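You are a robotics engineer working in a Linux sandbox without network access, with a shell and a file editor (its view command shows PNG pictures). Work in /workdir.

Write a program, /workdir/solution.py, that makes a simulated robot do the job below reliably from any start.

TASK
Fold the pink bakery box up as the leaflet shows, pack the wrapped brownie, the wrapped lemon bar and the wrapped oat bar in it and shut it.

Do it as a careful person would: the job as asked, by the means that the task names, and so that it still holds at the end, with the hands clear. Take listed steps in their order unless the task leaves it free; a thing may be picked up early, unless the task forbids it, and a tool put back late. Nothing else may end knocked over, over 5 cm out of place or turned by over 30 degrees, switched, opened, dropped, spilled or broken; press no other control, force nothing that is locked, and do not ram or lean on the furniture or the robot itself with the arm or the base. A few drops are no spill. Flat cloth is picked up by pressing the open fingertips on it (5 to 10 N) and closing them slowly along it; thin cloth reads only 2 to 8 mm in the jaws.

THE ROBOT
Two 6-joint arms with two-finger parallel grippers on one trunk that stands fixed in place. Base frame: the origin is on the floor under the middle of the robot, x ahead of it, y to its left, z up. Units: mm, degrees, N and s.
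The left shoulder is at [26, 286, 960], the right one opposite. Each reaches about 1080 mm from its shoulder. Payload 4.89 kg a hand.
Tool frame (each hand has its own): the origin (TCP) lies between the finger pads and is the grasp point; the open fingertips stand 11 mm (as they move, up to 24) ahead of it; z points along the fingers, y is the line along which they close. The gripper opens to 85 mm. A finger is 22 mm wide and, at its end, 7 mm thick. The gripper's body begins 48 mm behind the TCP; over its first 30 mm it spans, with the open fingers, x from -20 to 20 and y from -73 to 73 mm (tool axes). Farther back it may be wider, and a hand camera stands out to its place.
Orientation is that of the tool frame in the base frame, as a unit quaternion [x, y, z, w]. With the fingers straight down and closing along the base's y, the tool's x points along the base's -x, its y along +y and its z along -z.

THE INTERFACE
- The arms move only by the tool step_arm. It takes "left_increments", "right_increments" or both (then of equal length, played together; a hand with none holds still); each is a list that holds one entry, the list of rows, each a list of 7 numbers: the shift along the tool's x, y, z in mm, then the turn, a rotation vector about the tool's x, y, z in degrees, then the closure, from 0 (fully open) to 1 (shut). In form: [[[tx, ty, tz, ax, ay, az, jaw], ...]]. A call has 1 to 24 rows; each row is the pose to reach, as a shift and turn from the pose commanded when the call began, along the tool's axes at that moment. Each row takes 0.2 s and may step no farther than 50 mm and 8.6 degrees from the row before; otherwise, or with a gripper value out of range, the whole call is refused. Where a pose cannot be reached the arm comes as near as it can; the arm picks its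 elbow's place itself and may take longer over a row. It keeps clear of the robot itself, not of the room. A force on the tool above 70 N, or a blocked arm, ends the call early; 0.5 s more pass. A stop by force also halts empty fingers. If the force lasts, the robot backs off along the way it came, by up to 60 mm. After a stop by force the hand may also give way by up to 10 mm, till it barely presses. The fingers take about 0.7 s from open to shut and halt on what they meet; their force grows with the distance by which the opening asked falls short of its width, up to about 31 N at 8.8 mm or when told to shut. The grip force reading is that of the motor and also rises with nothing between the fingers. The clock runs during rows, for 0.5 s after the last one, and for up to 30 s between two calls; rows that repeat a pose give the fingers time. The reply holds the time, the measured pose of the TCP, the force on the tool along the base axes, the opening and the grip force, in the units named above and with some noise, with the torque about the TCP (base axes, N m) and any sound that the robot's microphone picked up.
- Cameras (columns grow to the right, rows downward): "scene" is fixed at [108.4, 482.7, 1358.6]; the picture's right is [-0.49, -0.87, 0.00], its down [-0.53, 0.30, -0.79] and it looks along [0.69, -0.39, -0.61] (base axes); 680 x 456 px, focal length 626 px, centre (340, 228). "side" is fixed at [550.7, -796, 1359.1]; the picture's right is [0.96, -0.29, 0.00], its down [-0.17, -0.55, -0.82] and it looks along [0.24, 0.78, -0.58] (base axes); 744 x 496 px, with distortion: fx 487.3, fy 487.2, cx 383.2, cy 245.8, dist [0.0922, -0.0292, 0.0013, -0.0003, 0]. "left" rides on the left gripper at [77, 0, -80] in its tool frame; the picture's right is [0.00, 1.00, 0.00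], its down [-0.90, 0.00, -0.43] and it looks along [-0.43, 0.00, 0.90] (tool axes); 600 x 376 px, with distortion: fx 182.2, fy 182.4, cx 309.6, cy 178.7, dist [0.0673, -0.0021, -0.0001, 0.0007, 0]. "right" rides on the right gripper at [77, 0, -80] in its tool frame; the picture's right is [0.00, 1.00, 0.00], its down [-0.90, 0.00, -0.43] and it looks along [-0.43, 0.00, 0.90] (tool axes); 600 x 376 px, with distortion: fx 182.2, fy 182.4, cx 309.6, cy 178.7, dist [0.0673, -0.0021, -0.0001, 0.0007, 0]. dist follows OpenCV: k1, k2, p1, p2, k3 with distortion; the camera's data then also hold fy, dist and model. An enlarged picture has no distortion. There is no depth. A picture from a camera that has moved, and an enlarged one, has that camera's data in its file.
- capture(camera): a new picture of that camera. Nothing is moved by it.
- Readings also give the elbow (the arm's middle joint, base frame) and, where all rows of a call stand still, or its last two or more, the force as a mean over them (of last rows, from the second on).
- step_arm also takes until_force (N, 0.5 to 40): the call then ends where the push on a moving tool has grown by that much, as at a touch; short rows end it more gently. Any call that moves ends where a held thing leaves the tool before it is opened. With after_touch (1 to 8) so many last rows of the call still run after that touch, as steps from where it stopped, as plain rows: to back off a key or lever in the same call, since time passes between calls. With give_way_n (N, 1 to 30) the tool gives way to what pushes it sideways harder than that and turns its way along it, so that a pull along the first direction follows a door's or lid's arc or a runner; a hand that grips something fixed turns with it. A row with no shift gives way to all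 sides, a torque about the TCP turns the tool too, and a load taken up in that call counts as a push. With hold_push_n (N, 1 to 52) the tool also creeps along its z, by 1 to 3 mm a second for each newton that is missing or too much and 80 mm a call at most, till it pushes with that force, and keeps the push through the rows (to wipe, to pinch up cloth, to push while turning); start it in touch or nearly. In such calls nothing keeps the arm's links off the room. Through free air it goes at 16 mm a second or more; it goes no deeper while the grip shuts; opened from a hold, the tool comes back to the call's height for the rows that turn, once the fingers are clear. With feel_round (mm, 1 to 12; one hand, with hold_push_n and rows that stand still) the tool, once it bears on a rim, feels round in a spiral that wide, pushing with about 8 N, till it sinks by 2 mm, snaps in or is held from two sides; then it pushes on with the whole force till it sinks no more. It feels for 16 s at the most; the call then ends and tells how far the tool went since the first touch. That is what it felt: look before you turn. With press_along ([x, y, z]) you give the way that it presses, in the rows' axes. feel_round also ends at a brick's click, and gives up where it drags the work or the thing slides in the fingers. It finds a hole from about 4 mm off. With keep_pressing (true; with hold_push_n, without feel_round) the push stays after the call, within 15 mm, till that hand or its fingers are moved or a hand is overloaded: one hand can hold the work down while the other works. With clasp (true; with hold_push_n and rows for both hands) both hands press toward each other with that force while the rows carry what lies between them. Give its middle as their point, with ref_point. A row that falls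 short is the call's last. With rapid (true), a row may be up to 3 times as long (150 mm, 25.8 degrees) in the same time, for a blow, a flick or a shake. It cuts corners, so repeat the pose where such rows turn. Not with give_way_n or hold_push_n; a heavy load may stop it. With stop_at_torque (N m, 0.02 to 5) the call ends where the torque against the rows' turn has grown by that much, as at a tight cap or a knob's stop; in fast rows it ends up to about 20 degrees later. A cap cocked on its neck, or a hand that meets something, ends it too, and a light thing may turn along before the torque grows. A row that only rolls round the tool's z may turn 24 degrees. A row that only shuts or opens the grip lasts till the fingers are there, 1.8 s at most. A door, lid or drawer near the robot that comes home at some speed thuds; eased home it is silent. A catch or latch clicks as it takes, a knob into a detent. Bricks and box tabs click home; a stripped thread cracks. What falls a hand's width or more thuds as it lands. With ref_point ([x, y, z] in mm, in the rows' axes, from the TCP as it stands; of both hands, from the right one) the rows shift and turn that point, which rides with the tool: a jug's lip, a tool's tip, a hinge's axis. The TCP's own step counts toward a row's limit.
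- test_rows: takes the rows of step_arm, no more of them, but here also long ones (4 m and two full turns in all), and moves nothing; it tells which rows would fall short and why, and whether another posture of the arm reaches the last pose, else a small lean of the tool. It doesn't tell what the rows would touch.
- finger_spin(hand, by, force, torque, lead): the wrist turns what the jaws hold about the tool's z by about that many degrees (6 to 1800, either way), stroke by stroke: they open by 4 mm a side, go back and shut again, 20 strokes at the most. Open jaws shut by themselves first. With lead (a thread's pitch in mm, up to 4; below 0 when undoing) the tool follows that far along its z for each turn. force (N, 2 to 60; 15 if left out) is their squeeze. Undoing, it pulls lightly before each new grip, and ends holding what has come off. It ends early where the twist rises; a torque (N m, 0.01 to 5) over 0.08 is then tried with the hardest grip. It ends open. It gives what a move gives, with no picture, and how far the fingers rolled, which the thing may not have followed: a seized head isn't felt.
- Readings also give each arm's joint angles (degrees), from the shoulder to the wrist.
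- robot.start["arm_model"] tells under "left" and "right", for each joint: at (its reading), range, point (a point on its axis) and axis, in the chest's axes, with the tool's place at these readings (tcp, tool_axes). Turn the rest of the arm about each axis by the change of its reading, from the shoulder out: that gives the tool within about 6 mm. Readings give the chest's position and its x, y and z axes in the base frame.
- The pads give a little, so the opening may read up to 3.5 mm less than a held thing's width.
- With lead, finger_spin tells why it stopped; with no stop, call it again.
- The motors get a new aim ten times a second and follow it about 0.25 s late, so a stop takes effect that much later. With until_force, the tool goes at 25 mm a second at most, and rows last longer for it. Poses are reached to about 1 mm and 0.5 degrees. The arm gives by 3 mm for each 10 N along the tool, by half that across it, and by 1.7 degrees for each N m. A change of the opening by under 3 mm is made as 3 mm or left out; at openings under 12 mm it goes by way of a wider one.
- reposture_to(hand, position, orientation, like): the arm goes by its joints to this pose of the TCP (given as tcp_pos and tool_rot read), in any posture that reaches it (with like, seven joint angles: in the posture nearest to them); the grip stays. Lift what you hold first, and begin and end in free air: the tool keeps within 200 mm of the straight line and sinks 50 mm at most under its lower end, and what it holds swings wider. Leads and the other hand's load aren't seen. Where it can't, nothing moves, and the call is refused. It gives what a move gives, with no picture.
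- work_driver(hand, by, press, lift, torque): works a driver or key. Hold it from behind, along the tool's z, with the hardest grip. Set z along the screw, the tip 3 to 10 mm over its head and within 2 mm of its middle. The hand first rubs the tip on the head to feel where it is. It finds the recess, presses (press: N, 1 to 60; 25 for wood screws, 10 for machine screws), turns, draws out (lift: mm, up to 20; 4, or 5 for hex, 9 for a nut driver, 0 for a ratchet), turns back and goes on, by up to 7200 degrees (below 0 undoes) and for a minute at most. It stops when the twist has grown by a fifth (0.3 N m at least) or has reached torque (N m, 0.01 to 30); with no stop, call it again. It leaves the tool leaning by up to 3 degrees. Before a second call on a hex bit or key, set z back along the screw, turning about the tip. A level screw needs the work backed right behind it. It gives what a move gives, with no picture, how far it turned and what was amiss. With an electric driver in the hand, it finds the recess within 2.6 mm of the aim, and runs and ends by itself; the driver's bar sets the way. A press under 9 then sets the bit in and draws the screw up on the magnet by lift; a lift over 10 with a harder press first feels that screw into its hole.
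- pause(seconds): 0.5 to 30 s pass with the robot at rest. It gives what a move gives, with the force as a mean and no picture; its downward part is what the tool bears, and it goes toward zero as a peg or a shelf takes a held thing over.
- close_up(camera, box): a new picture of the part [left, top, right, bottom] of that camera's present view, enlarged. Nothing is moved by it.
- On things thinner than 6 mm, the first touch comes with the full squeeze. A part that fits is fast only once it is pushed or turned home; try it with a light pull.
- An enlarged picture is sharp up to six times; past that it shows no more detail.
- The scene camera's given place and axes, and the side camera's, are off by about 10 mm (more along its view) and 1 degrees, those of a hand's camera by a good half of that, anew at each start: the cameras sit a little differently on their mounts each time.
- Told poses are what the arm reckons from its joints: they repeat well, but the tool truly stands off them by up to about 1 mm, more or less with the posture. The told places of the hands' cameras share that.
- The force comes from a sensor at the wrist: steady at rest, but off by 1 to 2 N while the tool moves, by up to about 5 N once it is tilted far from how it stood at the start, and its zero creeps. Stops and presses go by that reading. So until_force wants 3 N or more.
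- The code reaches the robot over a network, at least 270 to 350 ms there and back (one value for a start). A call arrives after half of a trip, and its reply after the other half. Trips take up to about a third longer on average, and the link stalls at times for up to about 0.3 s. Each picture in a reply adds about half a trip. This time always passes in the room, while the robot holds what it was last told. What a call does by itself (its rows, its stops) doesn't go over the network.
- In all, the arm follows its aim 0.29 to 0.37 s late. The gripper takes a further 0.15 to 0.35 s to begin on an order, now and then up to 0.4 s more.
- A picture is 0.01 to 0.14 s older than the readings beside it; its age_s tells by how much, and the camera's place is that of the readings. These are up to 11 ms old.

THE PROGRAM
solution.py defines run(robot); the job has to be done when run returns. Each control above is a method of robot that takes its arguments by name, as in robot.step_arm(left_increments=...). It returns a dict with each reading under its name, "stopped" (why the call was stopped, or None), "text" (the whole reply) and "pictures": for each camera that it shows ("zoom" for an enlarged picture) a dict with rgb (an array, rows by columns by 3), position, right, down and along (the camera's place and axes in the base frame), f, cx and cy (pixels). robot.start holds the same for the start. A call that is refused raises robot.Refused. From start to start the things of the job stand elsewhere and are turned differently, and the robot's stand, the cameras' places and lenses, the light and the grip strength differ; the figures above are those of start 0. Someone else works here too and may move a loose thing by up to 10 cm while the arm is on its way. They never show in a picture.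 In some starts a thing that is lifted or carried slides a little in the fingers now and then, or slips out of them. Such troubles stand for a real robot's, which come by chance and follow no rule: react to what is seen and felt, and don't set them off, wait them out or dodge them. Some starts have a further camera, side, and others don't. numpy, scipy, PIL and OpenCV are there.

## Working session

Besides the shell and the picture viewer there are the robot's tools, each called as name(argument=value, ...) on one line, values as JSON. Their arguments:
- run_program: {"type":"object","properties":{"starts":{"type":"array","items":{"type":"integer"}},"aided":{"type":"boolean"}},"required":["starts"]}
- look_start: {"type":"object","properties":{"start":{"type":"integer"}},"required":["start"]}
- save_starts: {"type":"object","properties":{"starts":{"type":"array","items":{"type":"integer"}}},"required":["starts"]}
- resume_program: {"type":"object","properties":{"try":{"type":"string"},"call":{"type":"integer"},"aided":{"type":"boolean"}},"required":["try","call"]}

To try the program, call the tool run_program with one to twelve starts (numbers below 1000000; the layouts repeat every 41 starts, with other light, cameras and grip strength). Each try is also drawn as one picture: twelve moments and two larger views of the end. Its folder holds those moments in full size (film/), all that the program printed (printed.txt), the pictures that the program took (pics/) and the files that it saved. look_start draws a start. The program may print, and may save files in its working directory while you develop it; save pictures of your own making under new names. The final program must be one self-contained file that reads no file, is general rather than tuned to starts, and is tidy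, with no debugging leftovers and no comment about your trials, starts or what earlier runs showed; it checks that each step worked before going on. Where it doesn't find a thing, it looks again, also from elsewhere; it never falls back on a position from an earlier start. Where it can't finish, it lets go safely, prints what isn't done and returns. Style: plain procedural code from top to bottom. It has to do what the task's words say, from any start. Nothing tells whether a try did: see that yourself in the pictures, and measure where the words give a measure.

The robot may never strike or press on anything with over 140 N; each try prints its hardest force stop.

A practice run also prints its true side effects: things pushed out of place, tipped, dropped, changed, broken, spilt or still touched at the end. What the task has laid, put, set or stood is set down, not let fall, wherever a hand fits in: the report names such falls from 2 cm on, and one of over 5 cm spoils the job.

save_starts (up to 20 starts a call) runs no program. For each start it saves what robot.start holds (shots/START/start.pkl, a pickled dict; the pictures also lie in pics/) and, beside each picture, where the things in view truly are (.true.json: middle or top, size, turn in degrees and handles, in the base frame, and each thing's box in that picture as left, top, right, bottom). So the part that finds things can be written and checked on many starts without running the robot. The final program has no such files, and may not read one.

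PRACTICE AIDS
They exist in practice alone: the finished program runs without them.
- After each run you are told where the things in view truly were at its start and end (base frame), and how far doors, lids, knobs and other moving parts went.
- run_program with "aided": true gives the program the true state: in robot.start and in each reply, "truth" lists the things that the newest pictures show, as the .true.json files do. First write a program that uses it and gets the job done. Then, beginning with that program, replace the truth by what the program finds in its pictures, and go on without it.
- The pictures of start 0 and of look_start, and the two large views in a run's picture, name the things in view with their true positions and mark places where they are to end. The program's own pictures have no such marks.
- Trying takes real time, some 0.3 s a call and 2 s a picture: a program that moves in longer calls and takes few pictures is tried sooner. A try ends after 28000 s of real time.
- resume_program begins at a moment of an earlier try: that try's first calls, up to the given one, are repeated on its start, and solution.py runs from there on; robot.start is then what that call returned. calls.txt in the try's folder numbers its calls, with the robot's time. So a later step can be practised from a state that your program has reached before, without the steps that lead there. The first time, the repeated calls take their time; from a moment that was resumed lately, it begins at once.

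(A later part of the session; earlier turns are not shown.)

```bash
cd /workdir && cat src/a_head.py src/c_move.py src/d_bars.py
```

```text
"""Fold the pink bakery box, pack the three wrapped bars in it and shut it.

Box coordinates: the origin is on the table under the middle of the base; u runs away
from the robot, v toward the lid, z up.  The "front" hand works at the front wall's end
of the blank, the "back" hand at the lid's end.  Units are mm, degrees and N.
"""
from contextlib import suppress

import cv2
import numpy as np
from scipy.spatial.transform import Rotation

HANDS = ('left', 'right')
X, Y, Z = np.eye(3)
U, V = X, Y
TABLE = 740.0
SIDES = {'near': -1, 'far': 1}
PLACE = ['x', 'y', 'heading']
STILL = (None, None, None)
LANES = np.arange(-86, 87, 2)  # strips of the box's floor, by their u
BAR_GRIP = 38.3  # the opening that holds a 40 mm bar without denting it

state = {}  # the robot, the hands' roles and the poses last commanded
known = {}  # the box's place, its creases' angles and the errors of the cameras' mounts


class Missed(Exception):
    """A try at a step went wrong; look and try again."""


class Stuck(Exception):
    """The job cannot go on."""


# ---------------------------------------------------------------- geometry

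def vec(*values):
    return np.array(values, float)


def unit(vector):
    return vector / np.linalg.norm(vector)


def turn(axis, degrees):
    return Rotation.from_rotvec(unit(axis) * np.radians(degrees)).as_matrix()


def bearing(degrees):
    return vec(np.cos(np.radians(degrees)), np.sin(np.radians(degrees)), 0)


def wrap(degrees, period=360):
    return (degrees + period / 2) % period - period / 2


def box_place():
    return vec(*(known[name] for name in PLACE))


def box_frame(place=None):
    """The box's origin and axes.  They are mirrored where the lid lies to the right."""
    x, y, heading = box_place() if place is None else place
    along = bearing(heading)
    return vec(x, y, TABLE), np.column_stack([state['mirror'] * np.cross(along, Z), along, Z])


def to_world(points, place=None):
    origin, axes = box_frame(place)
    return origin + np.asarray(points, float) @ axes.T


def to_box(points, place=None):
    origin, axes = box_frame(place)
    return (np.asarray(points, float) - origin) @ axes


# ---------------------------------------------------------------- the blank

def panel(parent, crease, outward, corners):
    """A flat panel: its crease's middle, the way it sticks out and points round its rim."""
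    rim = [np.linspace(a, b, max(2, int(np.hypot(*np.subtract(b, a)) / 7)), endpoint=False)
           for a, b in zip(corners, corners[1:] + corners[:1])]
    rim = np.vstack(rim)
    return {'parent': parent, 'crease': vec(*crease, 1.5), 'out': outward,
            'rim': np.column_stack([rim, np.full(len(rim), 1.5)])}


def blank():
    def strip(parent, start, end, width, end_width):
        corners = [(-width, start), (width, start), (end_width, end), (-end_width, end)]
        return panel(parent, (0, start), np.sign(end - start) * V, corners)

    panels = {
        'base': strip(None, -86.6, 86.6, 91.4, 91.4),
        'front wall': strip('base', -86.6, -139.6, 93, 93),
        'wall top': strip('front wall', -139.6, -146.3, 89, 89),
        'inner wall': strip('wall top', -146.3, -197, 89, 86),
        'back wall': strip('base', 86.6, 139.6, 91.4, 91.4),
        'lid': strip('back wall', 139.6, 302.7, 87.1, 87.1),
        'flap': strip('lid', 302.7, 347, 82, 70),
    }
    side = [(91.4, -84.7), (144.7, -84.7), (144.7, 84.7), (91.4, 84.7)]
    ear = [(94.7, 83.2), (143, 83.2), (143, 125), (133, 144), (94.7, 144)]
    wing = [(87.1, 144), (96, 145.5), (106, 152), (116, 165), (131.5, 193), (131.5, 278),
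            (87.1, 295)]
    for name, s in SIDES.items():
        panels[f'{name} side'] = panel('base', (s * 91.4, -25), s * U,
                                       [(s * u, v) for u, v in side])
        panels[f'{name} wing'] = panel('lid', (s * 87.1, 245), s * U,
                                       [(s * u, v) for u, v in wing])
        for end, t in (('front', -1), ('back', 1)):
            panels[f'{name} {end} ear'] = panel(f'{name} side', (s * 91.4, t * 83.2), t * V,
                                                [(s * u, t * v) for u, v in ear])
    return panels


PANELS = blank()


def box_rims(eye=None):
    """Each panel's rim as the box is now folded; with an eye, that of the face it sees."""
    origin, axes = box_frame()
    placed, rims = {None: (axes, origin)}, []
    for name, part in PANELS.items():
        axes, origin = placed[part['parent']]
        if known[name]:
            fold = turn(np.cross(part['out'], Z), known[name])
            axes, origin = axes @ fold, origin + axes @ (part['crease'] - fold @ part['crease'])
        placed[name] = axes, origin
        rim = origin + part['rim'] @ axes.T
        if eye is not None:
            rim = rim + 1.5 * axes[:, 2] * np.sign((eye - rim[0]) @ axes[:, 2])
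        rims.append(rim)
    return rims


# ---------------------------------------------------------------- moving
# A pose is (place of the TCP, the tool's axes, opening); None keeps what is commanded.

def other(hand):
    return HANDS[hand == 'left']


def own(hand):
    """The direction, in box axes, of the end of the blank at which this hand works."""
    return -V if hand == state['front'] else V


def shoulder(hand):
    """Where the arm's first axis meets the plane of the table."""
    point = vec(*state['robot'].start['arm_model'][hand]['point'][0])
    return vec(*(point + state['robot'].start['chest position'])[:2], TABLE)


def within_reach(hand, point, reach):
    """A point of the table, drawn toward the shoulder if it lies farther off than this."""
    out = point - shoulder(hand)
    return shoulder(hand) + unit(out) * min(reach, np.linalg.norm(out))


def lean(toward, degrees):
    """The direction of fingers that point down from a wrist that leans `toward`."""
    return -Z * np.cos(np.radians(degrees)) - unit(toward) * np.sin(np.radians(degrees))


def tip_length(gap):
    """How far the fingertips stand ahead of the TCP."""
    return np.sqrt(57.1 ** 2 - (gap / 2 - 5.5) ** 2) - 32.2


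def world_pose(tip, pointing, camera_side, gap):
    x = unit(camera_side - pointing * (camera_side @ pointing))
    axes = np.column_stack([x, np.cross(pointing, x), pointing])
    return tip - pointing * tip_length(gap), axes, gap


def pose(tip, pointing, camera_side, gap, pad=None):
    """A pose in box axes.  `tip` lies between the fingertips, or on the one that faces `pad`."""
    axes = box_frame()[1]
    place, tool, _ = world_pose(to_world(tip), axes @ pointing, axes @ camera_side, gap)
    if pad is not None:
        place = place + tool[:, 1] * np.sign(tool[:, 1] @ axes @ pad) * gap / 2
    return place, tool, gap


def shifted(start, shift):
    return start[0] + shift, start[1], start[2]


def measured(hand):
    readings = state['readings']
    return (vec(*readings[hand + '_tcp_pos']),
            Rotation.from_quat(readings[hand + '_tool_rot']).as_matrix(), state[hand][2])


def tip_of(hand):
    place, tool, gap = measured(hand)
    return to_box(place + tool[:, 2] * tip_length(gap))


def force_on(hand):
    return vec(*state['readings'][hand + '_contact_force']) @ box_frame()[1]


def gap_of(hand):
    return state['readings'][hand + '_finger_gap']


def squeeze_of(hand):
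    return state['readings'][hand + '_grasp_force']


def twist(start, end):
    return Rotation.from_matrix(start[1].T @ end[1]).as_rotvec(degrees=True)


def spaced(paths, mm, deg):
    """Cut the hands' paths into equally many rows of at most `mm` and `deg`."""
    rows = {hand: [state[hand]] for hand in paths}
    for i in range(max(map(len, paths.values()))):
        legs = {}
        for hand, path in paths.items():
            start, end = rows[hand][-1], path[min(i, len(path) - 1)]
            legs[hand] = start, [a if b is None else b for a, b in zip(start, end)]
        count = max(max(np.linalg.norm(b[0] - a[0]) / mm, np.linalg.norm(twist(a, b)) / deg)
                    for a, b in legs.values())
        count = max(1, int(np.ceil(count - 1e-6)))
        for hand, (a, b) in legs.items():
            for share in np.arange(1, count + 1) / count:
                part = Rotation.from_rotvec(twist(a, b) * share, degrees=True).as_matrix()
                rows[hand].append((a[0] + (b[0] - a[0]) * share, a[1] @ part, b[2]))
    return {hand: poses[1:] for hand, poses in rows.items()}


def note(reply):
    state['readings'].update(reply)
    state['clicks'] += reply['text'].count('click')
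    return reply


def move(paths, mm=40, deg=8, **options):
    """Play the hands' paths together.  True if a touch that was asked for ended them."""
    rows = spaced(paths, mm, deg)
    while all(rows.values()):
        call = {hand: poses[:24] for hand, poses in rows.items()}
        increments = {
            hand + '_increments': [[[*((p[0] - state[hand][0]) @ state[hand][1]).tolist(),
                                     *twist(state[hand], p).tolist(),
                                     float(np.clip(1 - p[2] / 85, 0, 1))] for p in poses]]
            for hand, poses in call.items()}
        reply = note(state['robot'].step_arm(**increments, **options))
        for hand, poses in call.items():
            state[hand] = poses[-1]
            if reply['stopped'] or 'hold_push_n' in options:
                state[hand] = measured(hand)
        if 'out of reach' in reply['text'] or 'approached' in reply['text']:
            raise Missed('a pose is out of reach')
        if not reply['stopped']:
            rows = {hand: poses[24:] for hand, poses in rows.items()}
        elif 'as was asked' in reply['text']:
            return True
        elif 'left the tool' in reply['text']:
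            # Fingers that leave the card, or set a bar down, also count as having lost a load.
            left = [sum(np.linalg.norm(call[h][i][0] - state[h][0])
                        + np.linalg.norm(twist(state[h], call[h][i])) for h in call)
                    for i in range(min(map(len, call.values())))]
            rows = spaced({hand: rows[hand][np.argmin(left):] for hand in rows}, mm, deg)
        else:
            raise Missed(f"a move was stopped ({reply['stopped']})")
    return False


def pause(seconds):
    note(state['robot'].pause(seconds=seconds))


def press(paths, force, **options):
    """Play paths while the hands push straight down with this force."""
    state['pressing'].update(paths)
    down = -Z @ state[next(iter(paths))][1]
    move(paths, hold_push_n=force, press_along=down.tolist(), **options)


def release(hands):
    """Lift the hands that were pressing, and learn where their commands now stand."""
    hands = [hand for hand in hands if hand in state['pressing']]
    if hands:
        move({hand: [shifted(state[hand], 45 * Z)] for hand in hands})
        state.update({hand: measured(hand) for hand in hands})
        state['pressing'].difference_update(hands)


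def camera_bearing(tool):
    """Where the hand's camera stands round the wrist; 0 is toward the robot."""
    return np.degrees(np.arctan2(-tool[1, 0], -tool[0, 0]))


def travel(goals, height=None, **pace):
    """Go up, across and down.  The cameras turn by way of the robot's side, as the wrists must."""
    release(goals)
    height = height or max(TABLE + 110, np.vstack(box_rims())[:, 2].max() + 55)
    paths = {}
    for hand, goal in goals.items():
        up, over = (shifted(p, Z * max(0, height - p[0][2])) for p in (state[hand], goal))
        a, b = camera_bearing(up[1]), camera_bearing(over[1])
        halfway = up[1] @ Rotation.from_rotvec(twist(up, over) / 2, degrees=True).as_matrix()
        if abs(a - b) > 100:
            halfway = turn(Z, (a + b) / 2) @ world_pose(Z, -Z, -X, 0)[1]
        paths[hand] = [up, ((up[0] + over[0]) / 2, halfway, goal[2]), over, goal]
    move(paths, **pace)
    for hand, goal in goals.items():
        if np.linalg.norm(measured(hand)[0] - goal[0]) > 4.5:
            state[hand] = measured(hand)
            move({hand: [goal]})


def aside(hand, distance):
    """A pose above the hand's own end of the work, out of the other one's way."""
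    side = 1 if hand == 'left' else -1
    return world_pose(vec(660, known['y'] + side * distance, TABLE + 210), -Z, side * Y, 45)


def pin(hand, u, v, z=3, tilt=30, force=35):
    """Hold the card down with open fingertips until this hand is next moved."""
    at = lambda above: pose((u, v, z + above), lean(own(hand), tilt), own(hand), 45)
    raised = max(0, v - 86.6) * np.tan(np.radians(np.clip(known['back wall'], 0, 50)))
    travel({hand: at(17 + raised)})
    move({hand: [at(5)]}, mm=8)
    press({hand: [STILL] * 6}, force, keep_pressing=True)
    if abs(tip_of(hand)[2] - z - 4) > 7:
        raise Missed('the holding hand did not come down on the card')


def hold_down(hand, u, v, **how):
    """Move the other hand out of the way, then pin the card."""
    travel({other(hand): aside(other(hand), max(120, 190 - v * own(hand)[1]))})
    pin(hand, u, v, **how)


# ---------------------------------------------------------------- finding the things

def survey(attempt=0):
    """A picture of each half of the table; later attempts are taken from other places."""
    x, y = ((590, 330), (620, 430), (560, 230))[attempt % 3]
    travel({hand: world_pose(vec(x, side * y, TABLE + 370), lean(-X, 22), -X, 85)
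            for hand, side in zip(HANDS, (1, -1))})
    return [capture(hand) for hand in HANDS]


def find_blank():
    """Find the flat blank and give the hands their roles."""
    for attempt in range(3):
        pics = survey(attempt)
        search_box(pics, range(-180, 180, 3))
        fits = []
        for heading in known['heading'] + vec(0, 180):
            known.update(dict.fromkeys(mount('left') + mount('right'), 0.0))
            search_box(pics, heading + np.arange(-6, 7, 2))
            fits.append((fit_box(pics, PLACE + mount('left') + mount('right')), dict(known)))
        agreement, values = max(fits, key=lambda fit: fit[0])
        known.update(values)
        if agreement > 0.5:
            state['mirror'] = 1 if bearing(known['heading'])[1] > 0 else -1
            state['back'], state['front'] = HANDS[::state['mirror']]
            if calibrate(pics):
                return pics
    raise Stuck('the flat box was not found')


def in_box(bar):
    return np.abs(to_box(vec(*bar[:2], TABLE))).max() < 100


def find_loose_bars(count, pics=None):
    """Find this many bars on the table, looking from elsewhere while some are missing."""
    bars = []
    for attempt in range(3):
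        pics = pics if pics and not attempt else survey(attempt)
        for pic, side in zip(pics, (1, -1)):
            for bar in find_bars(pic, (820, side * 340), 300, 350):
                if not in_box(bar) and all(np.linalg.norm((bar - b)[:2]) > 35 for b in bars):
                    bars.append(bar)
        if len(bars) >= count:
            state['bars'], state['survey'] = bars, pics
            return
    raise Stuck(f'only {len(bars)} of {count} bars were found on the table')


def view(hand, v, angle, height):
    """A pose within reach from which the hand's camera looks down on the box."""
    side = turn(Z, angle) @ -X
    spot = np.clip(to_world((0, v, 0)) - 20 * side, (600, -300, 0), (760, 300, TABLE))
    return world_pose(within_reach(hand, spot, 830) + height * Z, -Z, side, 85)


def look(creases=()):
    """Find the box again and measure these creases."""
    front, back = state['front'], state['back']
    before, fits = dict(known), []
    for v, height in ((50, 250), (0, 340), (120, 300)):
        travel({front: view(front, v, 0, height), back: aside(back, 470)})
        pic = capture(front)
        search_box([pic], known['heading'] + np.arange(-36, 37, 3))
        fit_box([pic], PLACE)
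        for name in creases:
            search_crease(pic, name)
        fits.append((fit_box([pic], PLACE + list(creases)), dict(known), pic))
        known.update(before)
        if fits[-1][0] > 0.65:
            break
    agreement, values, pic = max(fits, key=lambda fit: fit[0])
    if agreement < 0.5:
        raise Stuck('the box was not recognised')
    known.update(values)
    return pic


def calibrate(pics):
    """Learn the cameras' mounts from more pictures of the flat blank, with the wrists turned."""
    for hand in HANDS:
        for v, angle in ((150, -75), (50, 0), (-30, 75)):
            travel({hand: view(hand, v, angle * state['mirror'], 250),
                    other(hand): aside(other(hand), 520)})
            pics = pics + [capture(hand)]
    for _ in range(2):
        agreement = fit_box(pics, PLACE + mount('left') + mount('right'))
    return agreement > 0.7


# ---------------------------------------------------------------- handling the bars

def hand_for(bar):
    return HANDS[int(bar[1] < 0)]


def bar_grip(bar, tilt=0, gap=64, above=0):
    """The hand round a bar's middle, leaning along the bar toward its own shoulder."""
    along = bearing(bar[2])
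    inward = along * np.sign(along @ (shoulder(hand_for(bar)) - vec(*bar[:2], TABLE)))
    tip = vec(*bar[:2], TABLE + 5 + 11 * np.sin(np.radians(tilt)) + above)
    return world_pose(tip, lean(inward, tilt), -along * np.sign(along[0]), 40)[:2] + (gap,)


def needed_tilt(bar):
    """The least lean at which the arm reaches a bar."""
    def stretch(tilt):
        place, tool, _ = bar_grip(bar, tilt)
        return np.linalg.norm((place - 220 * tool[:, 2] - shoulder(hand_for(bar)))[:2])

    tilts = (0, 10, 20, 30)
    return next((tilt for tilt in tilts if stretch(tilt) < 905), min(tilts, key=stretch))


def hover_over(bar, hand):
    """Come down over a bar in two stages, looking at each whether it still lies there."""
    above, been_low = 115, False
    for _ in range(6):
        travel({hand: bar_grip(bar, needed_tilt(bar), 85, above)},
               TABLE + 60 if above < 100 else None)
        seen = find_bars(capture(hand), bar, 130, 130)
        seen = [b for b in seen if not in_box(b)
                and all(np.linalg.norm((b - o)[:2]) > 30 for o in state['bars'] if o is not bar)]
        if not seen and above > 100:
            break
        nearest = min(seen, key=lambda b: np.linalg.norm((b - bar)[:2]), default=bar)
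        leeway = 5 if been_low and above > 100 else above / 5
        agrees = seen and (np.abs(wrap(nearest - bar, vec(1e4, 1e4, 180))) < leeway).all()
        bar[:] = nearest
        been_low |= above < 100
        if agrees and been_low:
            return
        above = 40 if agrees else 115
    raise Missed('a bar was not where it had been seen')


def holds_bar(hand):
    """Is a bar's white band seen between the pads?"""
    pic, (place, tool, _) = capture(hand), measured(hand)
    along = unit(tool[:, 0] * (1, 1, 0))
    top = place + tool[:, 2] * tip_length(40) + (13 - 11 * abs(tool[2, 0])) * Z
    x, y = np.meshgrid(np.arange(-9, 4), np.arange(-13, 14))
    patch = project(pic, top + x[..., None] * along + y[..., None] * tool[:, 1])
    colour = np.median(sample(pic['smooth'], patch), axis=(0, 1))
    red, green, blue = np.log((colour + 8) / (pic['wood'] + 8))
    return green > 0.05 and blue - red > 0.28 and sample(pic['pink'], patch).mean() < 0


def pick_up(bar):
    """Grip a bar no harder than it needs.  Gives the hand and its pose at the grip."""
    hand = hand_for(bar)
    travel({other(hand): aside(other(hand), 330)})
    for firmer in (0, 0.3, 0.6):
        hover_over(bar, hand)
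        at = lambda gap, above=0: bar_grip(bar, needed_tilt(bar), gap, above)
        move({hand: [at(66, 40), at(66, 22)]}, mm=12)
        if move({hand: [at(66, 2)]}, mm=3, until_force=3.5):
            raise Missed('a finger came down on something')
        for opening in (BAR_GRIP - firmer, BAR_GRIP - firmer - 1.2):
            move({hand: [at(47)] * 4})
            move({hand: [at(opening + 4.2)] * 4 + [at(opening)] * 6})
            if gap_of(hand) < 37.6 or gap_of(hand) + squeeze_of(hand) / 2 > 39.7:
                break  # else the bar is a soft one, which gives way and needs a deeper grip
        state['carrying'] = hand
        move({hand: [at(opening, 42)] * 2}, mm=7)
        if holds_bar(hand):
            return hand, at(opening)
        set_down(hand, at(opening), 60)
    raise Missed('a bar was not picked up')


def set_down(hand, goal, opening):
    """Lower the held bar until it rests, let go and lift the hand."""
    move({hand: [goal]}, mm=3, until_force=3.5)
    move({hand: [(None, None, opening)] * 4})
    state['carrying'] = None
    move({hand: [shifted(state[hand], 75 * Z)]}, mm=25)


def carry(hand, goal, by_way_of=()):
    """Bring the held bar to above its place, just over the walls, and check that it is there."""
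    height = goal[0][2] + 70
    way = [(vec(*spot[:2], height), *goal[1:]) for spot in (*by_way_of, goal[0])]
    travel({hand: way[0]}, height, mm=25, deg=6)
    move({hand: way + [shifted(goal, 42 * Z)] * 3}, mm=20)
    if not holds_bar(hand) and squeeze_of(hand) < 0.9:
        state['carrying'] = None
        raise Missed('a bar slipped out of the fingers')


# ---------------------------------------------------------------- making room

def work_place():
    """Where the box must lie for both arms to reach every panel."""
    return vec(700, -105 * state['mirror'], 90 * state['mirror'])


def way_to_work_place(count):
    change = work_place() - box_place()
    return box_place() + np.outer(np.linspace(0, 1, count), (*change[:2], wrap(change[2])))


def in_the_way(bar):
    """Would the sliding blank, or the fingers that fold it, touch a bar that lies here?"""
    corners = bar_corners(bar)
    points = np.vstack([np.linspace(corners[i - 1], corners[i], 6) for i in range(4)])
    for place, margin in zip(way_to_work_place(9), (-99, 10, 15, 20, 20, 20, 20, 20, 38)):
        u, v, _ = to_box(points, place).T
        for half_width, start, end in ((145, -144, 295), (93, -199, 347)):
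            if ((abs(u) < half_width + margin) & (v > start - margin) & (v < end + margin)).any():
                return True
    return False


def free_spot(bar):
    """The nearest bare wood within easy reach where a bar is out of the way."""
    hand, step = hand_for(bar), 5
    plane = grid((780, np.sign(bar[1]) * 420), 280, 330, step, 0)
    pic = state['survey'][HANDS.index(hand)]
    pixels = project(pic, plane)
    shade = np.log((sample(pic['smooth'], pixels) + 8) / (pic['wood'] + 8))
    table = (sample(pic['pink'], pixels) != 0) & (shade[..., 2] - shade[..., 0] < 0.42)
    table |= np.linalg.norm(plane[..., :2] - bar[:2], axis=2) < 62
    table = cv2.morphologyEx(table.astype(np.uint8), cv2.MORPH_CLOSE, np.ones((5, 5)))
    room = cv2.distanceTransform(np.pad(table, 1), cv2.DIST_L2, 5)[1:-1, 1:-1] * step
    spots = plane[(room > 75) & (np.linalg.norm(plane - shoulder(hand), axis=2) < 880)][:, :2]
    for spot in spots[np.argsort(np.linalg.norm(spots - bar[:2], axis=1))]:
        spot = vec(*spot, bar[2])
        apart = all(np.linalg.norm((spot - b)[:2]) > 125 for b in state['bars'] if b is not bar)
        if apart and not any(in_the_way(spot + (0, dy, 0)) for dy in (-12, 12)):
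            return spot
    raise Stuck('there is no free spot for a bar')


def shift_bar(bar):
    """Put a bar on a free spot."""
    hand, grip = pick_up(bar)
    spot = free_spot(bar)
    goal = shifted(grip, (spot - bar) * (1, 1, 0))
    carry(hand, goal)
    set_down(hand, goal, 60)
    bar[:] = spot


def clear_bars():
    for _ in range(8):
        blocking = [bar for bar in state['bars'] if in_the_way(bar) or needed_tilt(bar)]
        if not blocking:
            return
        try:
            shift_bar(max(blocking, key=lambda bar: abs(bar[1])))
        except Missed as reason:
            let_go(reason)
            find_loose_bars(len(state['bars']))
    raise Stuck('the bars could not be moved out of the way')


def slide_box():
    """Press on both ends of the card and slide it to the work place."""
    starts = {}
    for hand, v in ((state['front'], 0 if known['wall top'] else -140), (state['back'], 290 if not known['flap'] else 240)):
        spot = to_world((0, v, 9))
        inward = shoulder(hand) - spot * (1, 1, 0) - TABLE * Z
        tilt = np.interp(np.linalg.norm(inward), (880, 980), (12, 28))
        starts[hand] = world_pose(spot, lean(inward, tilt), inward, 50)
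    travel({hand: shifted(start, 14 * Z) for hand, start in starts.items()})
    move({hand: [start] for hand, start in starts.items()}, mm=6)
    press({hand: [STILL] * 5 for hand in starts}, 15)
    way = way_to_work_place(6)
    paths = {hand: [(to_world(to_box(state[hand][0]), place),
                     turn(Z, place[2] - known['heading']) @ state[hand][1], None) for place in way]
             for hand in starts}
    for path in paths.values():  # the card trails the fingers by some 12 mm
        last = path[-1][0] - path[-2][0]
        path.append(shifted(path[-1], last * min(8, 12 / (np.linalg.norm(last) + 1e-6))))
    press(paths, 15, mm=8, deg=2.5)
    known.update(zip(PLACE, way[-1]))


def arrange(slack):
    """Bring the box to within this share of its leeway from the work place, bars out of its way."""
    for attempt in range(8):
        clear_bars()
        off = np.abs(wrap(box_place() - work_place(), vec(1e4, 1e4, 360))) / (35, 40, 8)
        if off.max() < (slack if attempt < 3 else 1):
            return
        slide_box()
        look()
    raise Stuck('the box could not be slid within reach of both arms')


def let_go(reason):
    """After a miss: set down what is carried, open the hands and lift them."""
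    print(f'{reason}.')
    carrier, state['carrying'] = state['carrying'], None
    state['pressing'].clear()
    if carrier:
        with suppress(Missed):
            move({carrier: [shifted(state[carrier], Z * (TABLE + 26 - state[carrier][0][2]))]},
                 mm=3, until_force=3.5)
    for hand in HANDS:
        state[hand] = place, tool, gap = measured(hand)
        rise = Z * np.clip(TABLE + 220 - place[2], 0, 70)
        with suppress(Missed):
            move({hand: [(None, None, max(gap, 46))] * 4 + [(place + rise, tool, None)]}, mm=20)
        state[hand] = measured(hand)
```

```bash
cd /workdir && cat src/e_fold.py src/f_pack.py src/y_run.py
```

```text
# ---------------------------------------------------------------- folding

def arc(hinge, out, radius, angle):
    """A point on the outer face of a panel that is raised by this angle."""
    cos, sin, _ = bearing(angle)
    return hinge + (out * cos + Z * sin) * radius + (out * sin - Z * cos) * 1.5


def behind(hinge, out, length, angle, overlap=10):
    """Where a fingertip must be for its pad to push a raised panel on."""
    if angle < 84:
        tip = arc(hinge, out, length, angle) + lean(out, 6) * overlap
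    else:
        tip = arc(hinge, out, length - overlap, angle)
    return np.maximum(tip, (-np.inf, -np.inf, 2.5))


def pad_pose(tip, out, camera_side, gap=45):
    """The outer finger's tip at this point, its pad facing the crease."""
    return pose(tip, lean(out, 6), camera_side, gap, -out)


def pry(hand, hinge, out, length, camera_side, load=6, end=50):
    """Feel for a flat panel's edge, press a pad on it and lift it, so that it stays ajar."""
    at = lambda tip: pad_pose(tip, out, camera_side)
    edge = hinge + out * length - 1.5 * Z
    travel({hand: at(edge + 8 * out + 8 * Z)})
    move({hand: [at(edge + 8 * out - 4.5 * Z)]}, mm=1.5, until_force=3.5)
    table = tip_of(hand)[2]
    if table > 4.2:
        raise Missed('a finger came down on the card')
    for sink in (2.9, 3.6, 4.3, 5):
        floor = (table - sink) * Z
        move({hand: [at(edge + 8 * out + floor)]}, mm=6)
        if move({hand: [at(edge - 9 * out + floor)]}, mm=1.2, until_force=7):
            felt = hinge + (table - 2.4) * Z + out * ((tip_of(hand) - edge) @ out + 22.5)
            path = [at(arc(felt, out, length - load, a)) for a in np.arange(0, end + 1, 2.5)]
            move({hand: path[:1] * 3}, mm=2.5)
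            if force_on(hand) @ out > 5.5 and tip_of(hand)[2] < table + 1.3:
                move({hand: path + [at(arc(felt, out, length + 10, end))]}, mm=2.5)
                return
        move({hand: [at(edge + 8 * out + floor + 3 * Z), at(edge + 8 * out + 6 * Z)]}, mm=8)
    raise Missed("the card's edge was not felt")


def get_behind(hand, name, camera_side):
    """Bring a pad behind a panel.  Gives the pose that pushes it to an angle."""
    hinge, out = PANELS[name]['crease'], PANELS[name]['out']
    length = ((PANELS[name]['rim'] - hinge) @ out).max()
    at = lambda angle, away=0, gap=None: pad_pose(
        behind(hinge, out, length, angle) + out * away, out, camera_side,
        gap or np.interp(angle, (60, 110), (45, 25)))
    if known[name] < 13:
        pry(hand, hinge, out, length, camera_side)
        known[name] = 20
        move({hand: [shifted(at(19, 16), 45 * Z)]}, mm=20)
    else:
        travel({hand: shifted(at(known[name] - 2, 16, 45), 45 * Z)})
    move({hand: [at(known[name] - 2, 16, 45), at(known[name] - 2, 10, 45)]}, mm=15)
    return at


def overfold(hand, name, camera_side, end, seconds):
    """Push a panel well past upright and hold it, so that it springs back to about upright."""
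    at = get_behind(hand, name, camera_side)
    angles = [*np.arange(known[name], end - 10, 5), *np.arange(end - 10, end + 1, 2)]
    move({hand: [at(angle) for angle in angles]}, mm=12)
    known[name] = 82
    pause(seconds)
    clear = at(85, 20, 50)
    move({hand: [at(angle) for angle in np.arange(end, 85, -12)]
          + [clear, shifted(clear, 55 * Z)]}, mm=20)


def fold_sides():
    for side, s in SIDES.items():
        if known[f'{side} side'] < 72:
            hold_down(state['back'], -20 * s, 30)
            overfold(state['front'], f'{side} side', -V, 155, 10)


def twist_ear(hand, name):
    """Take an ear between the fingers like a fork and twist it in about its crease."""
    hinge, out = PANELS[name]['crease'] + 31.5 * Z, PANELS[name]['out']
    s = np.sign(hinge[0])

    def at(angle, gap, shift=0):
        cos, sin, _ = bearing(angle)
        along = out * cos - s * U * sin
        return pose(hinge + 45 * along + shift, -Z, s * along, gap)

    travel({hand: at(0, 45, 9 * s * U)})
    move({hand: [at(0, 7, 9 * s * U)] * 4 + [at(a, 7) for a in np.linspace(0, 150, 21)]}, mm=7)
    pause(4)
    move({hand: [at(a, 7) for a in np.linspace(150, 90, 9)] + [at(90, 0)] * 4})
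    if gap_of(hand) < 1.2:
        raise Missed(f'the {name} was not between the fingers')
    known[name] = 87
    move({hand: [at(90, 24)] * 4 + [at(90, 24, 70 * Z)]}, mm=20)


def fold_ears():
    for end, holder, v in (('front', state['back'], 45), ('back', state['front'], -115)):
        ears = [f'{side} {end} ear' for side in SIDES if not known[f'{side} {end} ear']]
        if ears:
            hold_down(holder, 0, v)
        for name in ears:
            twist_ear(other(holder), name)


def raise_front_wall(hand):
    """Lift the front's three panels together, to break their creases."""
    hinge = PANELS['front wall']['crease']
    if known['front wall'] + known['wall top'] < 13:
        pry(hand, vec(0, -142, 1.5), -V, 54, -U, load=4, end=55)
    else:
        travel({hand: pad_pose(vec(0, -210, 75), -V, -U)})
    at = lambda angle, away=0: pad_pose(
        np.maximum(arc(hinge, -V, 105, angle) + lean(-V, 6) * 16 - away * V, (-999, -999, 3)),
        -V, -U)
    move({hand: [shifted(at(10, 16), 70 * Z), at(10, 16)]}, mm=20)
    move({hand: [at(angle) for angle in np.arange(10, 96, 5)]})
    move({hand: [at(angle) for angle in np.arange(90, 34, -8)]
          + [at(35, 15), shifted(at(35, 15), 70 * Z)]}, mm=20)


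def roll_front_wall(hand):
    """Stand the wall up with the inner finger's back, then roll the inner wall over and down."""
    hinge = PANELS['front wall']['crease']
    at = lambda tip, gap: pose(tip, -Z, -U, gap, -V)
    path = [arc(hinge, -V, 109.4, angle) - 14 * Z - 9 * V for angle in np.arange(35, 91, 5)]
    travel({hand: at(path[0] - 8 * V, 56)}, TABLE + 130)
    path = [at(tip, 56) for tip in path]
    for angle in np.arange(5, 181, 5):
        (cos, sin, _), (half_cos, half_sin, _) = bearing(angle), bearing(angle / 2)
        v = -86.6 + 6.7 * half_sin + 38 * sin - 1.5 * cos - 6 * max(0, cos)
        z = 54.5 + 6.7 * half_cos + 38 * cos + 1.5 * sin
        gap = v + 89 + np.interp(angle, (90, 125), (12, 0)) if angle > 90 else 56
        path.append(at(vec(0, v, z), gap))
    move({hand: path})


def lock_front_wall(front, back):
    """Pinch the wall flat and press its top down, till its two tabs click into the base."""
    astride = lambda gap, z=18: pose((-35, -83.3, z), lean(-U, 25), -U, gap)
    on_top = lambda z: pose((48, -82, z), lean(V, 10), V, 0)
    clicks = state['clicks']
    move({front: [pose((0, -83.3, 19), -Z, -U, 15)] * 6}, mm=5)
    if gap_of(front) > 30:
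        raise Missed('the inner wall was not rolled over')
    move({front: [astride(15)]}, mm=5, deg=4)
    travel({back: on_top(70)})
    for force in (42, 48, 48, 48):
        move({front: [astride(0)] * 7})
        if not move({back: [on_top(48)]}, mm=2, until_force=5):
            raise Missed('the front wall is not up')
        press({back: [STILL] * 10}, force, keep_pressing=True)
        move({front: [astride(0, 11)] * 3}, mm=1.5)
        move({front: [astride(17, 14)] * 7})
        release([back])
        if state['clicks'] >= clicks + 2:
            break
        move({front: [astride(15)] * 4, back: [on_top(70)]})
    move({front: [astride(28)] * 3 + [shifted(astride(28), -70 * astride(28)[1][:, 2])]}, mm=20)


def fold_front():
    front, back = state['front'], state['back']
    hold_down(back, 0, 20)
    raise_front_wall(front)
    roll_front_wall(front)
    known.update(dict.fromkeys(('front wall', 'wall top', 'inner wall'), 90))
    lock_front_wall(front, back)
    known.update(dict.fromkeys(('near side', 'far side'), 89))


def on_flap(lift, angle, gap, away=0, inward=0):
    """The fingers round the flap, with the lid lifted and the flap folded by these angles."""
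    hinge, flap = PANELS['back wall']['crease'], PANELS['flap']['crease']
    folded = turn(U, lift + angle)
    tip = hinge + turn(U, lift) @ (flap - hinge) + folded @ (0, 22 + away, inward)
    return pose(tip, -folded @ V, -U, gap)


def take_flap(pushed, angle):
    """Push the flap up and pinch it at this angle; the other hand then holds the base down."""
    front, back = state['front'], state['back']
    hold_down(front, 0, 185)
    at = get_behind(back, 'flap', -U)
    move({back: [at(a) for a in np.arange(known['flap'], pushed, 5)] + [at(pushed)] * 2}, mm=12)
    move({back: [on_flap(0, angle, gap, inward=gap / 2 - 3)
                 for gap in np.linspace(state[back][2], 8, 5)] + [on_flap(0, angle, 0)] * 5}, mm=5)
    known['flap'] = 0.55 * pushed
    if gap_of(back) < 1.2:
        raise Missed('the flap was not between the fingers')
    pin(front, 0, 0)


def stand_back_wall():
    """Stand the back wall up with the lid, then lay both back to get at the lid's flaps."""
    back = state['back']
    take_flap(55, 55)
    path = [on_flap(lift, 55 - lift / 2, 0) for lift in np.arange(1, 89, 3)]
    move({back: path})
    state['stood'] = gap_of(back) > 1.2
    move({back: path[::-1]})
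    pause(6)
    move({back: [on_flap(4, 45, 0), on_flap(8, 38, 0)] + [on_flap(8, 38, 30)] * 4
          + [on_flap(8, 38, 30, 50)]}, mm=20)
    known['back wall'] = 10


def fold_wings():
    wings = [f'{side} wing' for side in SIDES if known[f'{side} wing'] < 75]
    hold_down(state['front'], 0, 185)
    for name in wings:
        overfold(state['back'], name, V, 164, 8)


def fold_flap():
    """Fold the flap, then lift the lid by it.  The flap stays springy, to hold the lid shut."""
    back = state['back']
    take_flap(105, 90)
    with suppress(Missed):  # the last few degrees may lie too near the other arm
        move({back: [on_flap(lift, 90 - 0.6 * lift, 0) for lift in np.arange(3, 79, 3)]})
    pause(2)
    move({back: [on_flap(lift, min(50, 90 - 0.6 * lift), 0) for lift in np.arange(74, 29, -4)]
          + [on_flap(30, 50, 60)] * 5 + [on_flap(30, 50, 60, 50)]}, mm=20)
    known['back wall'] = 25


# ---------------------------------------------------------------- packing and shutting

def floor_cover():
    """Look into the box: how many bars' worth of its floor is covered in each of the LANES."""
    pic = look(['back wall'])
    u, v = np.meshgrid(LANES, np.arange(-76, 81, 2))
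    points = to_world(np.dstack([u, v, np.full(u.shape, 20)]))
    return (sample(pic['pink'], project(pic, points)) < 0).sum(0) / 1000


def pack_bar(u):
    """Carry a bar round the lid and the front, over the far side, and lay it down at this u."""
    bar = min(state['bars'], key=lambda bar: np.linalg.norm(bar[:2] - box_place()[:2]))
    hand, grip = pick_up(bar)
    state['bars'] = [b for b in state['bars'] if b is not bar]
    travel({other(hand): aside(other(hand), 470)})
    v = to_box(grip[0])[1]
    way = [within_reach(hand, to_world((160, np.clip(v, *span), 0)), 880)
           for span in ((-170, 390), (-50, 80))]
    goal = pose((u, 0, 8), -Z, own(hand), 40)[:2] + (grip[2],)
    carry(hand, goal, way)
    set_down(hand, goal, 45)


def spread_bars():
    """Open the fingers between the two packed bars, to make room for the third."""
    at = lambda z, gap: pose((0, 0, z), -Z, -V, gap)
    hand = state['front']
    travel({hand: at(32, 0)})
    if move({hand: [at(9, 0)]}, mm=3, until_force=3.5):
        raise Missed('there is no gap between the packed bars')
    move({hand: [at(9, gap) for gap in np.linspace(7, 44, 9)] + [at(9, 44)] * 3
          + [at(9, 36)] * 3 + [at(80, 36)]}, mm=25)


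def nudge_box(shift):
    """Take the box by its front wall and slide it a little."""
    hand = state['front']
    at = lambda z, gap: pose((0, -83.3, z), -Z, -U, gap)
    travel({state['back']: aside(state['back'], 470), hand: at(70, 34)})
    if move({hand: [at(36, 34)]}, mm=4, until_force=5):
        raise Missed('a finger came down on the front wall')
    move({hand: [at(36, 0)] * 6 + [shifted(at(36, 0), box_frame()[1] @ shift)] * 2}, mm=8)
    move({hand: [(None, None, 34)] * 4 + [shifted(state[hand], 60 * Z)[:2] + (34,)]}, mm=20)
    known['x'], known['y'], _ = to_world(shift)
    look(['back wall'])


def find_fallen_bar(count):
    """Find the bars on the table again, and move the box away from one that lies against it."""
    try:
        find_loose_bars(count)
    except Stuck:
        nudge_box(-50 * U)
        find_loose_bars(count)
    for bar in state['bars']:
        spot = to_box(vec(*bar[:2], TABLE))
        gap = np.clip(spot, (-93, -88, 0), (93, 300, 0)) - spot
        if 0 < np.linalg.norm(gap) < 58:
            nudge_box(unit(gap) * (70 - np.linalg.norm(gap)))


def pack():
    cover, loose = np.zeros(len(LANES)), 3
    for _ in range(8):
        before = cover.sum()
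        in_lane = lambda u: cover[np.abs(LANES - u) <= (21 if u else 7)].sum()
        u = min((-33, 33, 0), key=lambda u: max(0.05, in_lane(u)))
        try:
            if u == 0 and in_lane(0) < 0.05:
                spread_bars()
            pack_bar(u)
        except Missed as reason:
            let_go(reason)
        cover = floor_cover()
        if cover.sum() < before + 0.3:
            find_fallen_bar(loose)
        elif (loose := loose - 1) == 0:
            return
    raise Stuck('a bar could not be laid in the box')


def shut_lid():
    """The back hand brings the lid up and over; the front hand guides the flap in."""
    front, back = state['front'], state['back']
    hinge, top = PANELS['back wall']['crease'], vec(0, 86.6, 54.5)

    def push(hinge, radius, angle, clearance, tilt, gap):
        tip = arc(hinge, V, radius, angle) + arc(0, V, 0, angle) / 1.5 * clearance
        return pose(tip, lean(V, tilt), -U, gap, V)

    def raising(angle):
        return push(hinge, np.interp(angle, (45, 90), (193, 135)), angle, 5, 45, 0)

    def closing(angle):
        v = arc(top, V, 80, 90 + angle)[1]
        room = min(1, (88.3 + np.interp(angle, (45, 62), (8, 0)) - v) / 85)
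        return push(top, 80, 90 + angle, np.interp(angle, (0, 45), (4, -0.5)),
                    min(45, np.degrees(np.arccos(room))), 85)

    guiding = lean(-V, 12)
    guide = lambda tip: pose(tip, guiding, -V, 0)
    flap = top + turn(U, 90 + 65) @ (163.1 * V)
    sweep = [guide(arc(flap, V, 44.3, 155 + angle) + 14 * guiding - 11 * turn(U, 12) @ V)
             for angle in np.arange(40, 101, 5)]

    hold_down(front, 0, -87, z=51, tilt=40, force=25)
    start = max(6, known['back wall'] - 10)
    travel({back: pose(arc(hinge, V, 250, start), lean(V, 45), -U, 0)})
    move({back: [raising(angle) for angle in np.arange(start, 90, 6)] + [raising(90)]
          + [closing(0)] * 3 + [closing(angle) for angle in np.arange(5, 56, 5)]}, mm=15)
    known.update({'back wall': 90, 'lid': 50})
    release([front])
    waiting = shifted(sweep[0], -25 * box_frame()[1] @ V)
    move({front: [shifted(state[front], -40 * box_frame()[1] @ V), waiting]})
    move({back: [closing(angle) for angle in np.arange(58, 71, 3)]})
    move({front: sweep + [guide((0, -84, 62)), guide((0, -84, 55.5))]}, mm=6)
    move({back: [closing(angle) for angle in np.arange(71, 83.1, 1.5)]})
    move({front: [guide((0, -92, 66)), guide((0, -110, 90))]}, mm=10)
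    move({back: [closing(angle) for angle in np.arange(84, 93.1, 1.5)]})
    known.update({'lid': 90, 'flap': 90})
    on_lid = lambda z: pose((0, -52, z), lean(-V, 20), -V, 0)
    move({front: [on_lid(90), on_lid(72)]}, mm=15)
    move({front: [on_lid(55)]}, mm=2)
    pause(10)
    move({hand: [shifted(state[hand], 6 * Z)] for hand in HANDS}, mm=2)
    move({hand: [shifted(state[hand], 70 * Z)] for hand in HANDS}, mm=20)


# ---------------------------------------------------------------- the job

def begin(robot):
    state.update(robot=robot, readings=dict(robot.start), mirror=1, clicks=0, carrying=None,
                 pressing=set(), stood=False)
    known.update(dict.fromkeys([*PANELS, *mount('left'), *mount('right')], 0.0))
    known.update(zip(PLACE, work_place()))
    for hand in HANDS:
        state[hand] = None, None, gap_of(hand)
        state[hand] = measured(hand)


def fold(step, creases, done):
    """Repeat a step until a look at the named creases shows that it is done."""
    for _ in range(3):
        if not known['lid'] and known['flap'] < 35:
            arrange(1)
        try:
            step()
        except Missed as reason:
            let_go(reason)
        look(creases)
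        if done():
            return
    raise Stuck('three tries failed')


def stand(least, *names):
    return lambda: all(known[name] >= least for name in names)


def find_things():
    find_loose_bars(3, find_blank())
    arrange(0.5)


def run(robot):
    sides, wings = ['near side', 'far side'], ['near wing', 'far wing']
    ears = [name for name in PANELS if name.endswith('ear')]
    steps = [
        ('find the things and make room', find_things),
        ('fold the sides', fold, fold_sides, sides, stand(72, *sides)),
        ('fold the ears', fold, fold_ears, [], stand(60, *ears)),
        ('lock the front wall', fold, fold_front, ['front wall'], stand(80, 'front wall')),
        ('stand the back wall up', fold, stand_back_wall, ['back wall', 'flap'],
         lambda: state['stood']),
        ('fold the wings', fold, fold_wings, ['back wall', *wings], stand(75, *wings)),
        ('fold the flap', fold, fold_flap, ['back wall', 'flap'],
         lambda: known['back wall'] >= 12 and known['flap'] >= 35),
        ('pack the bars', pack),
        ('shut the lid', fold, shut_lid, ['lid'], stand(84, 'lid')),
    ]
    begin(robot)
    for index, (_, action, *arguments) in enumerate(steps):
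        try:
            action(*arguments)
        except (Stuck, Missed, robot.Refused) as reason:
            let_go(reason)
            print('Not done:', ', '.join(step[0] for step in steps[index:]))
            return
    print('The box is folded, packed and shut.')
```

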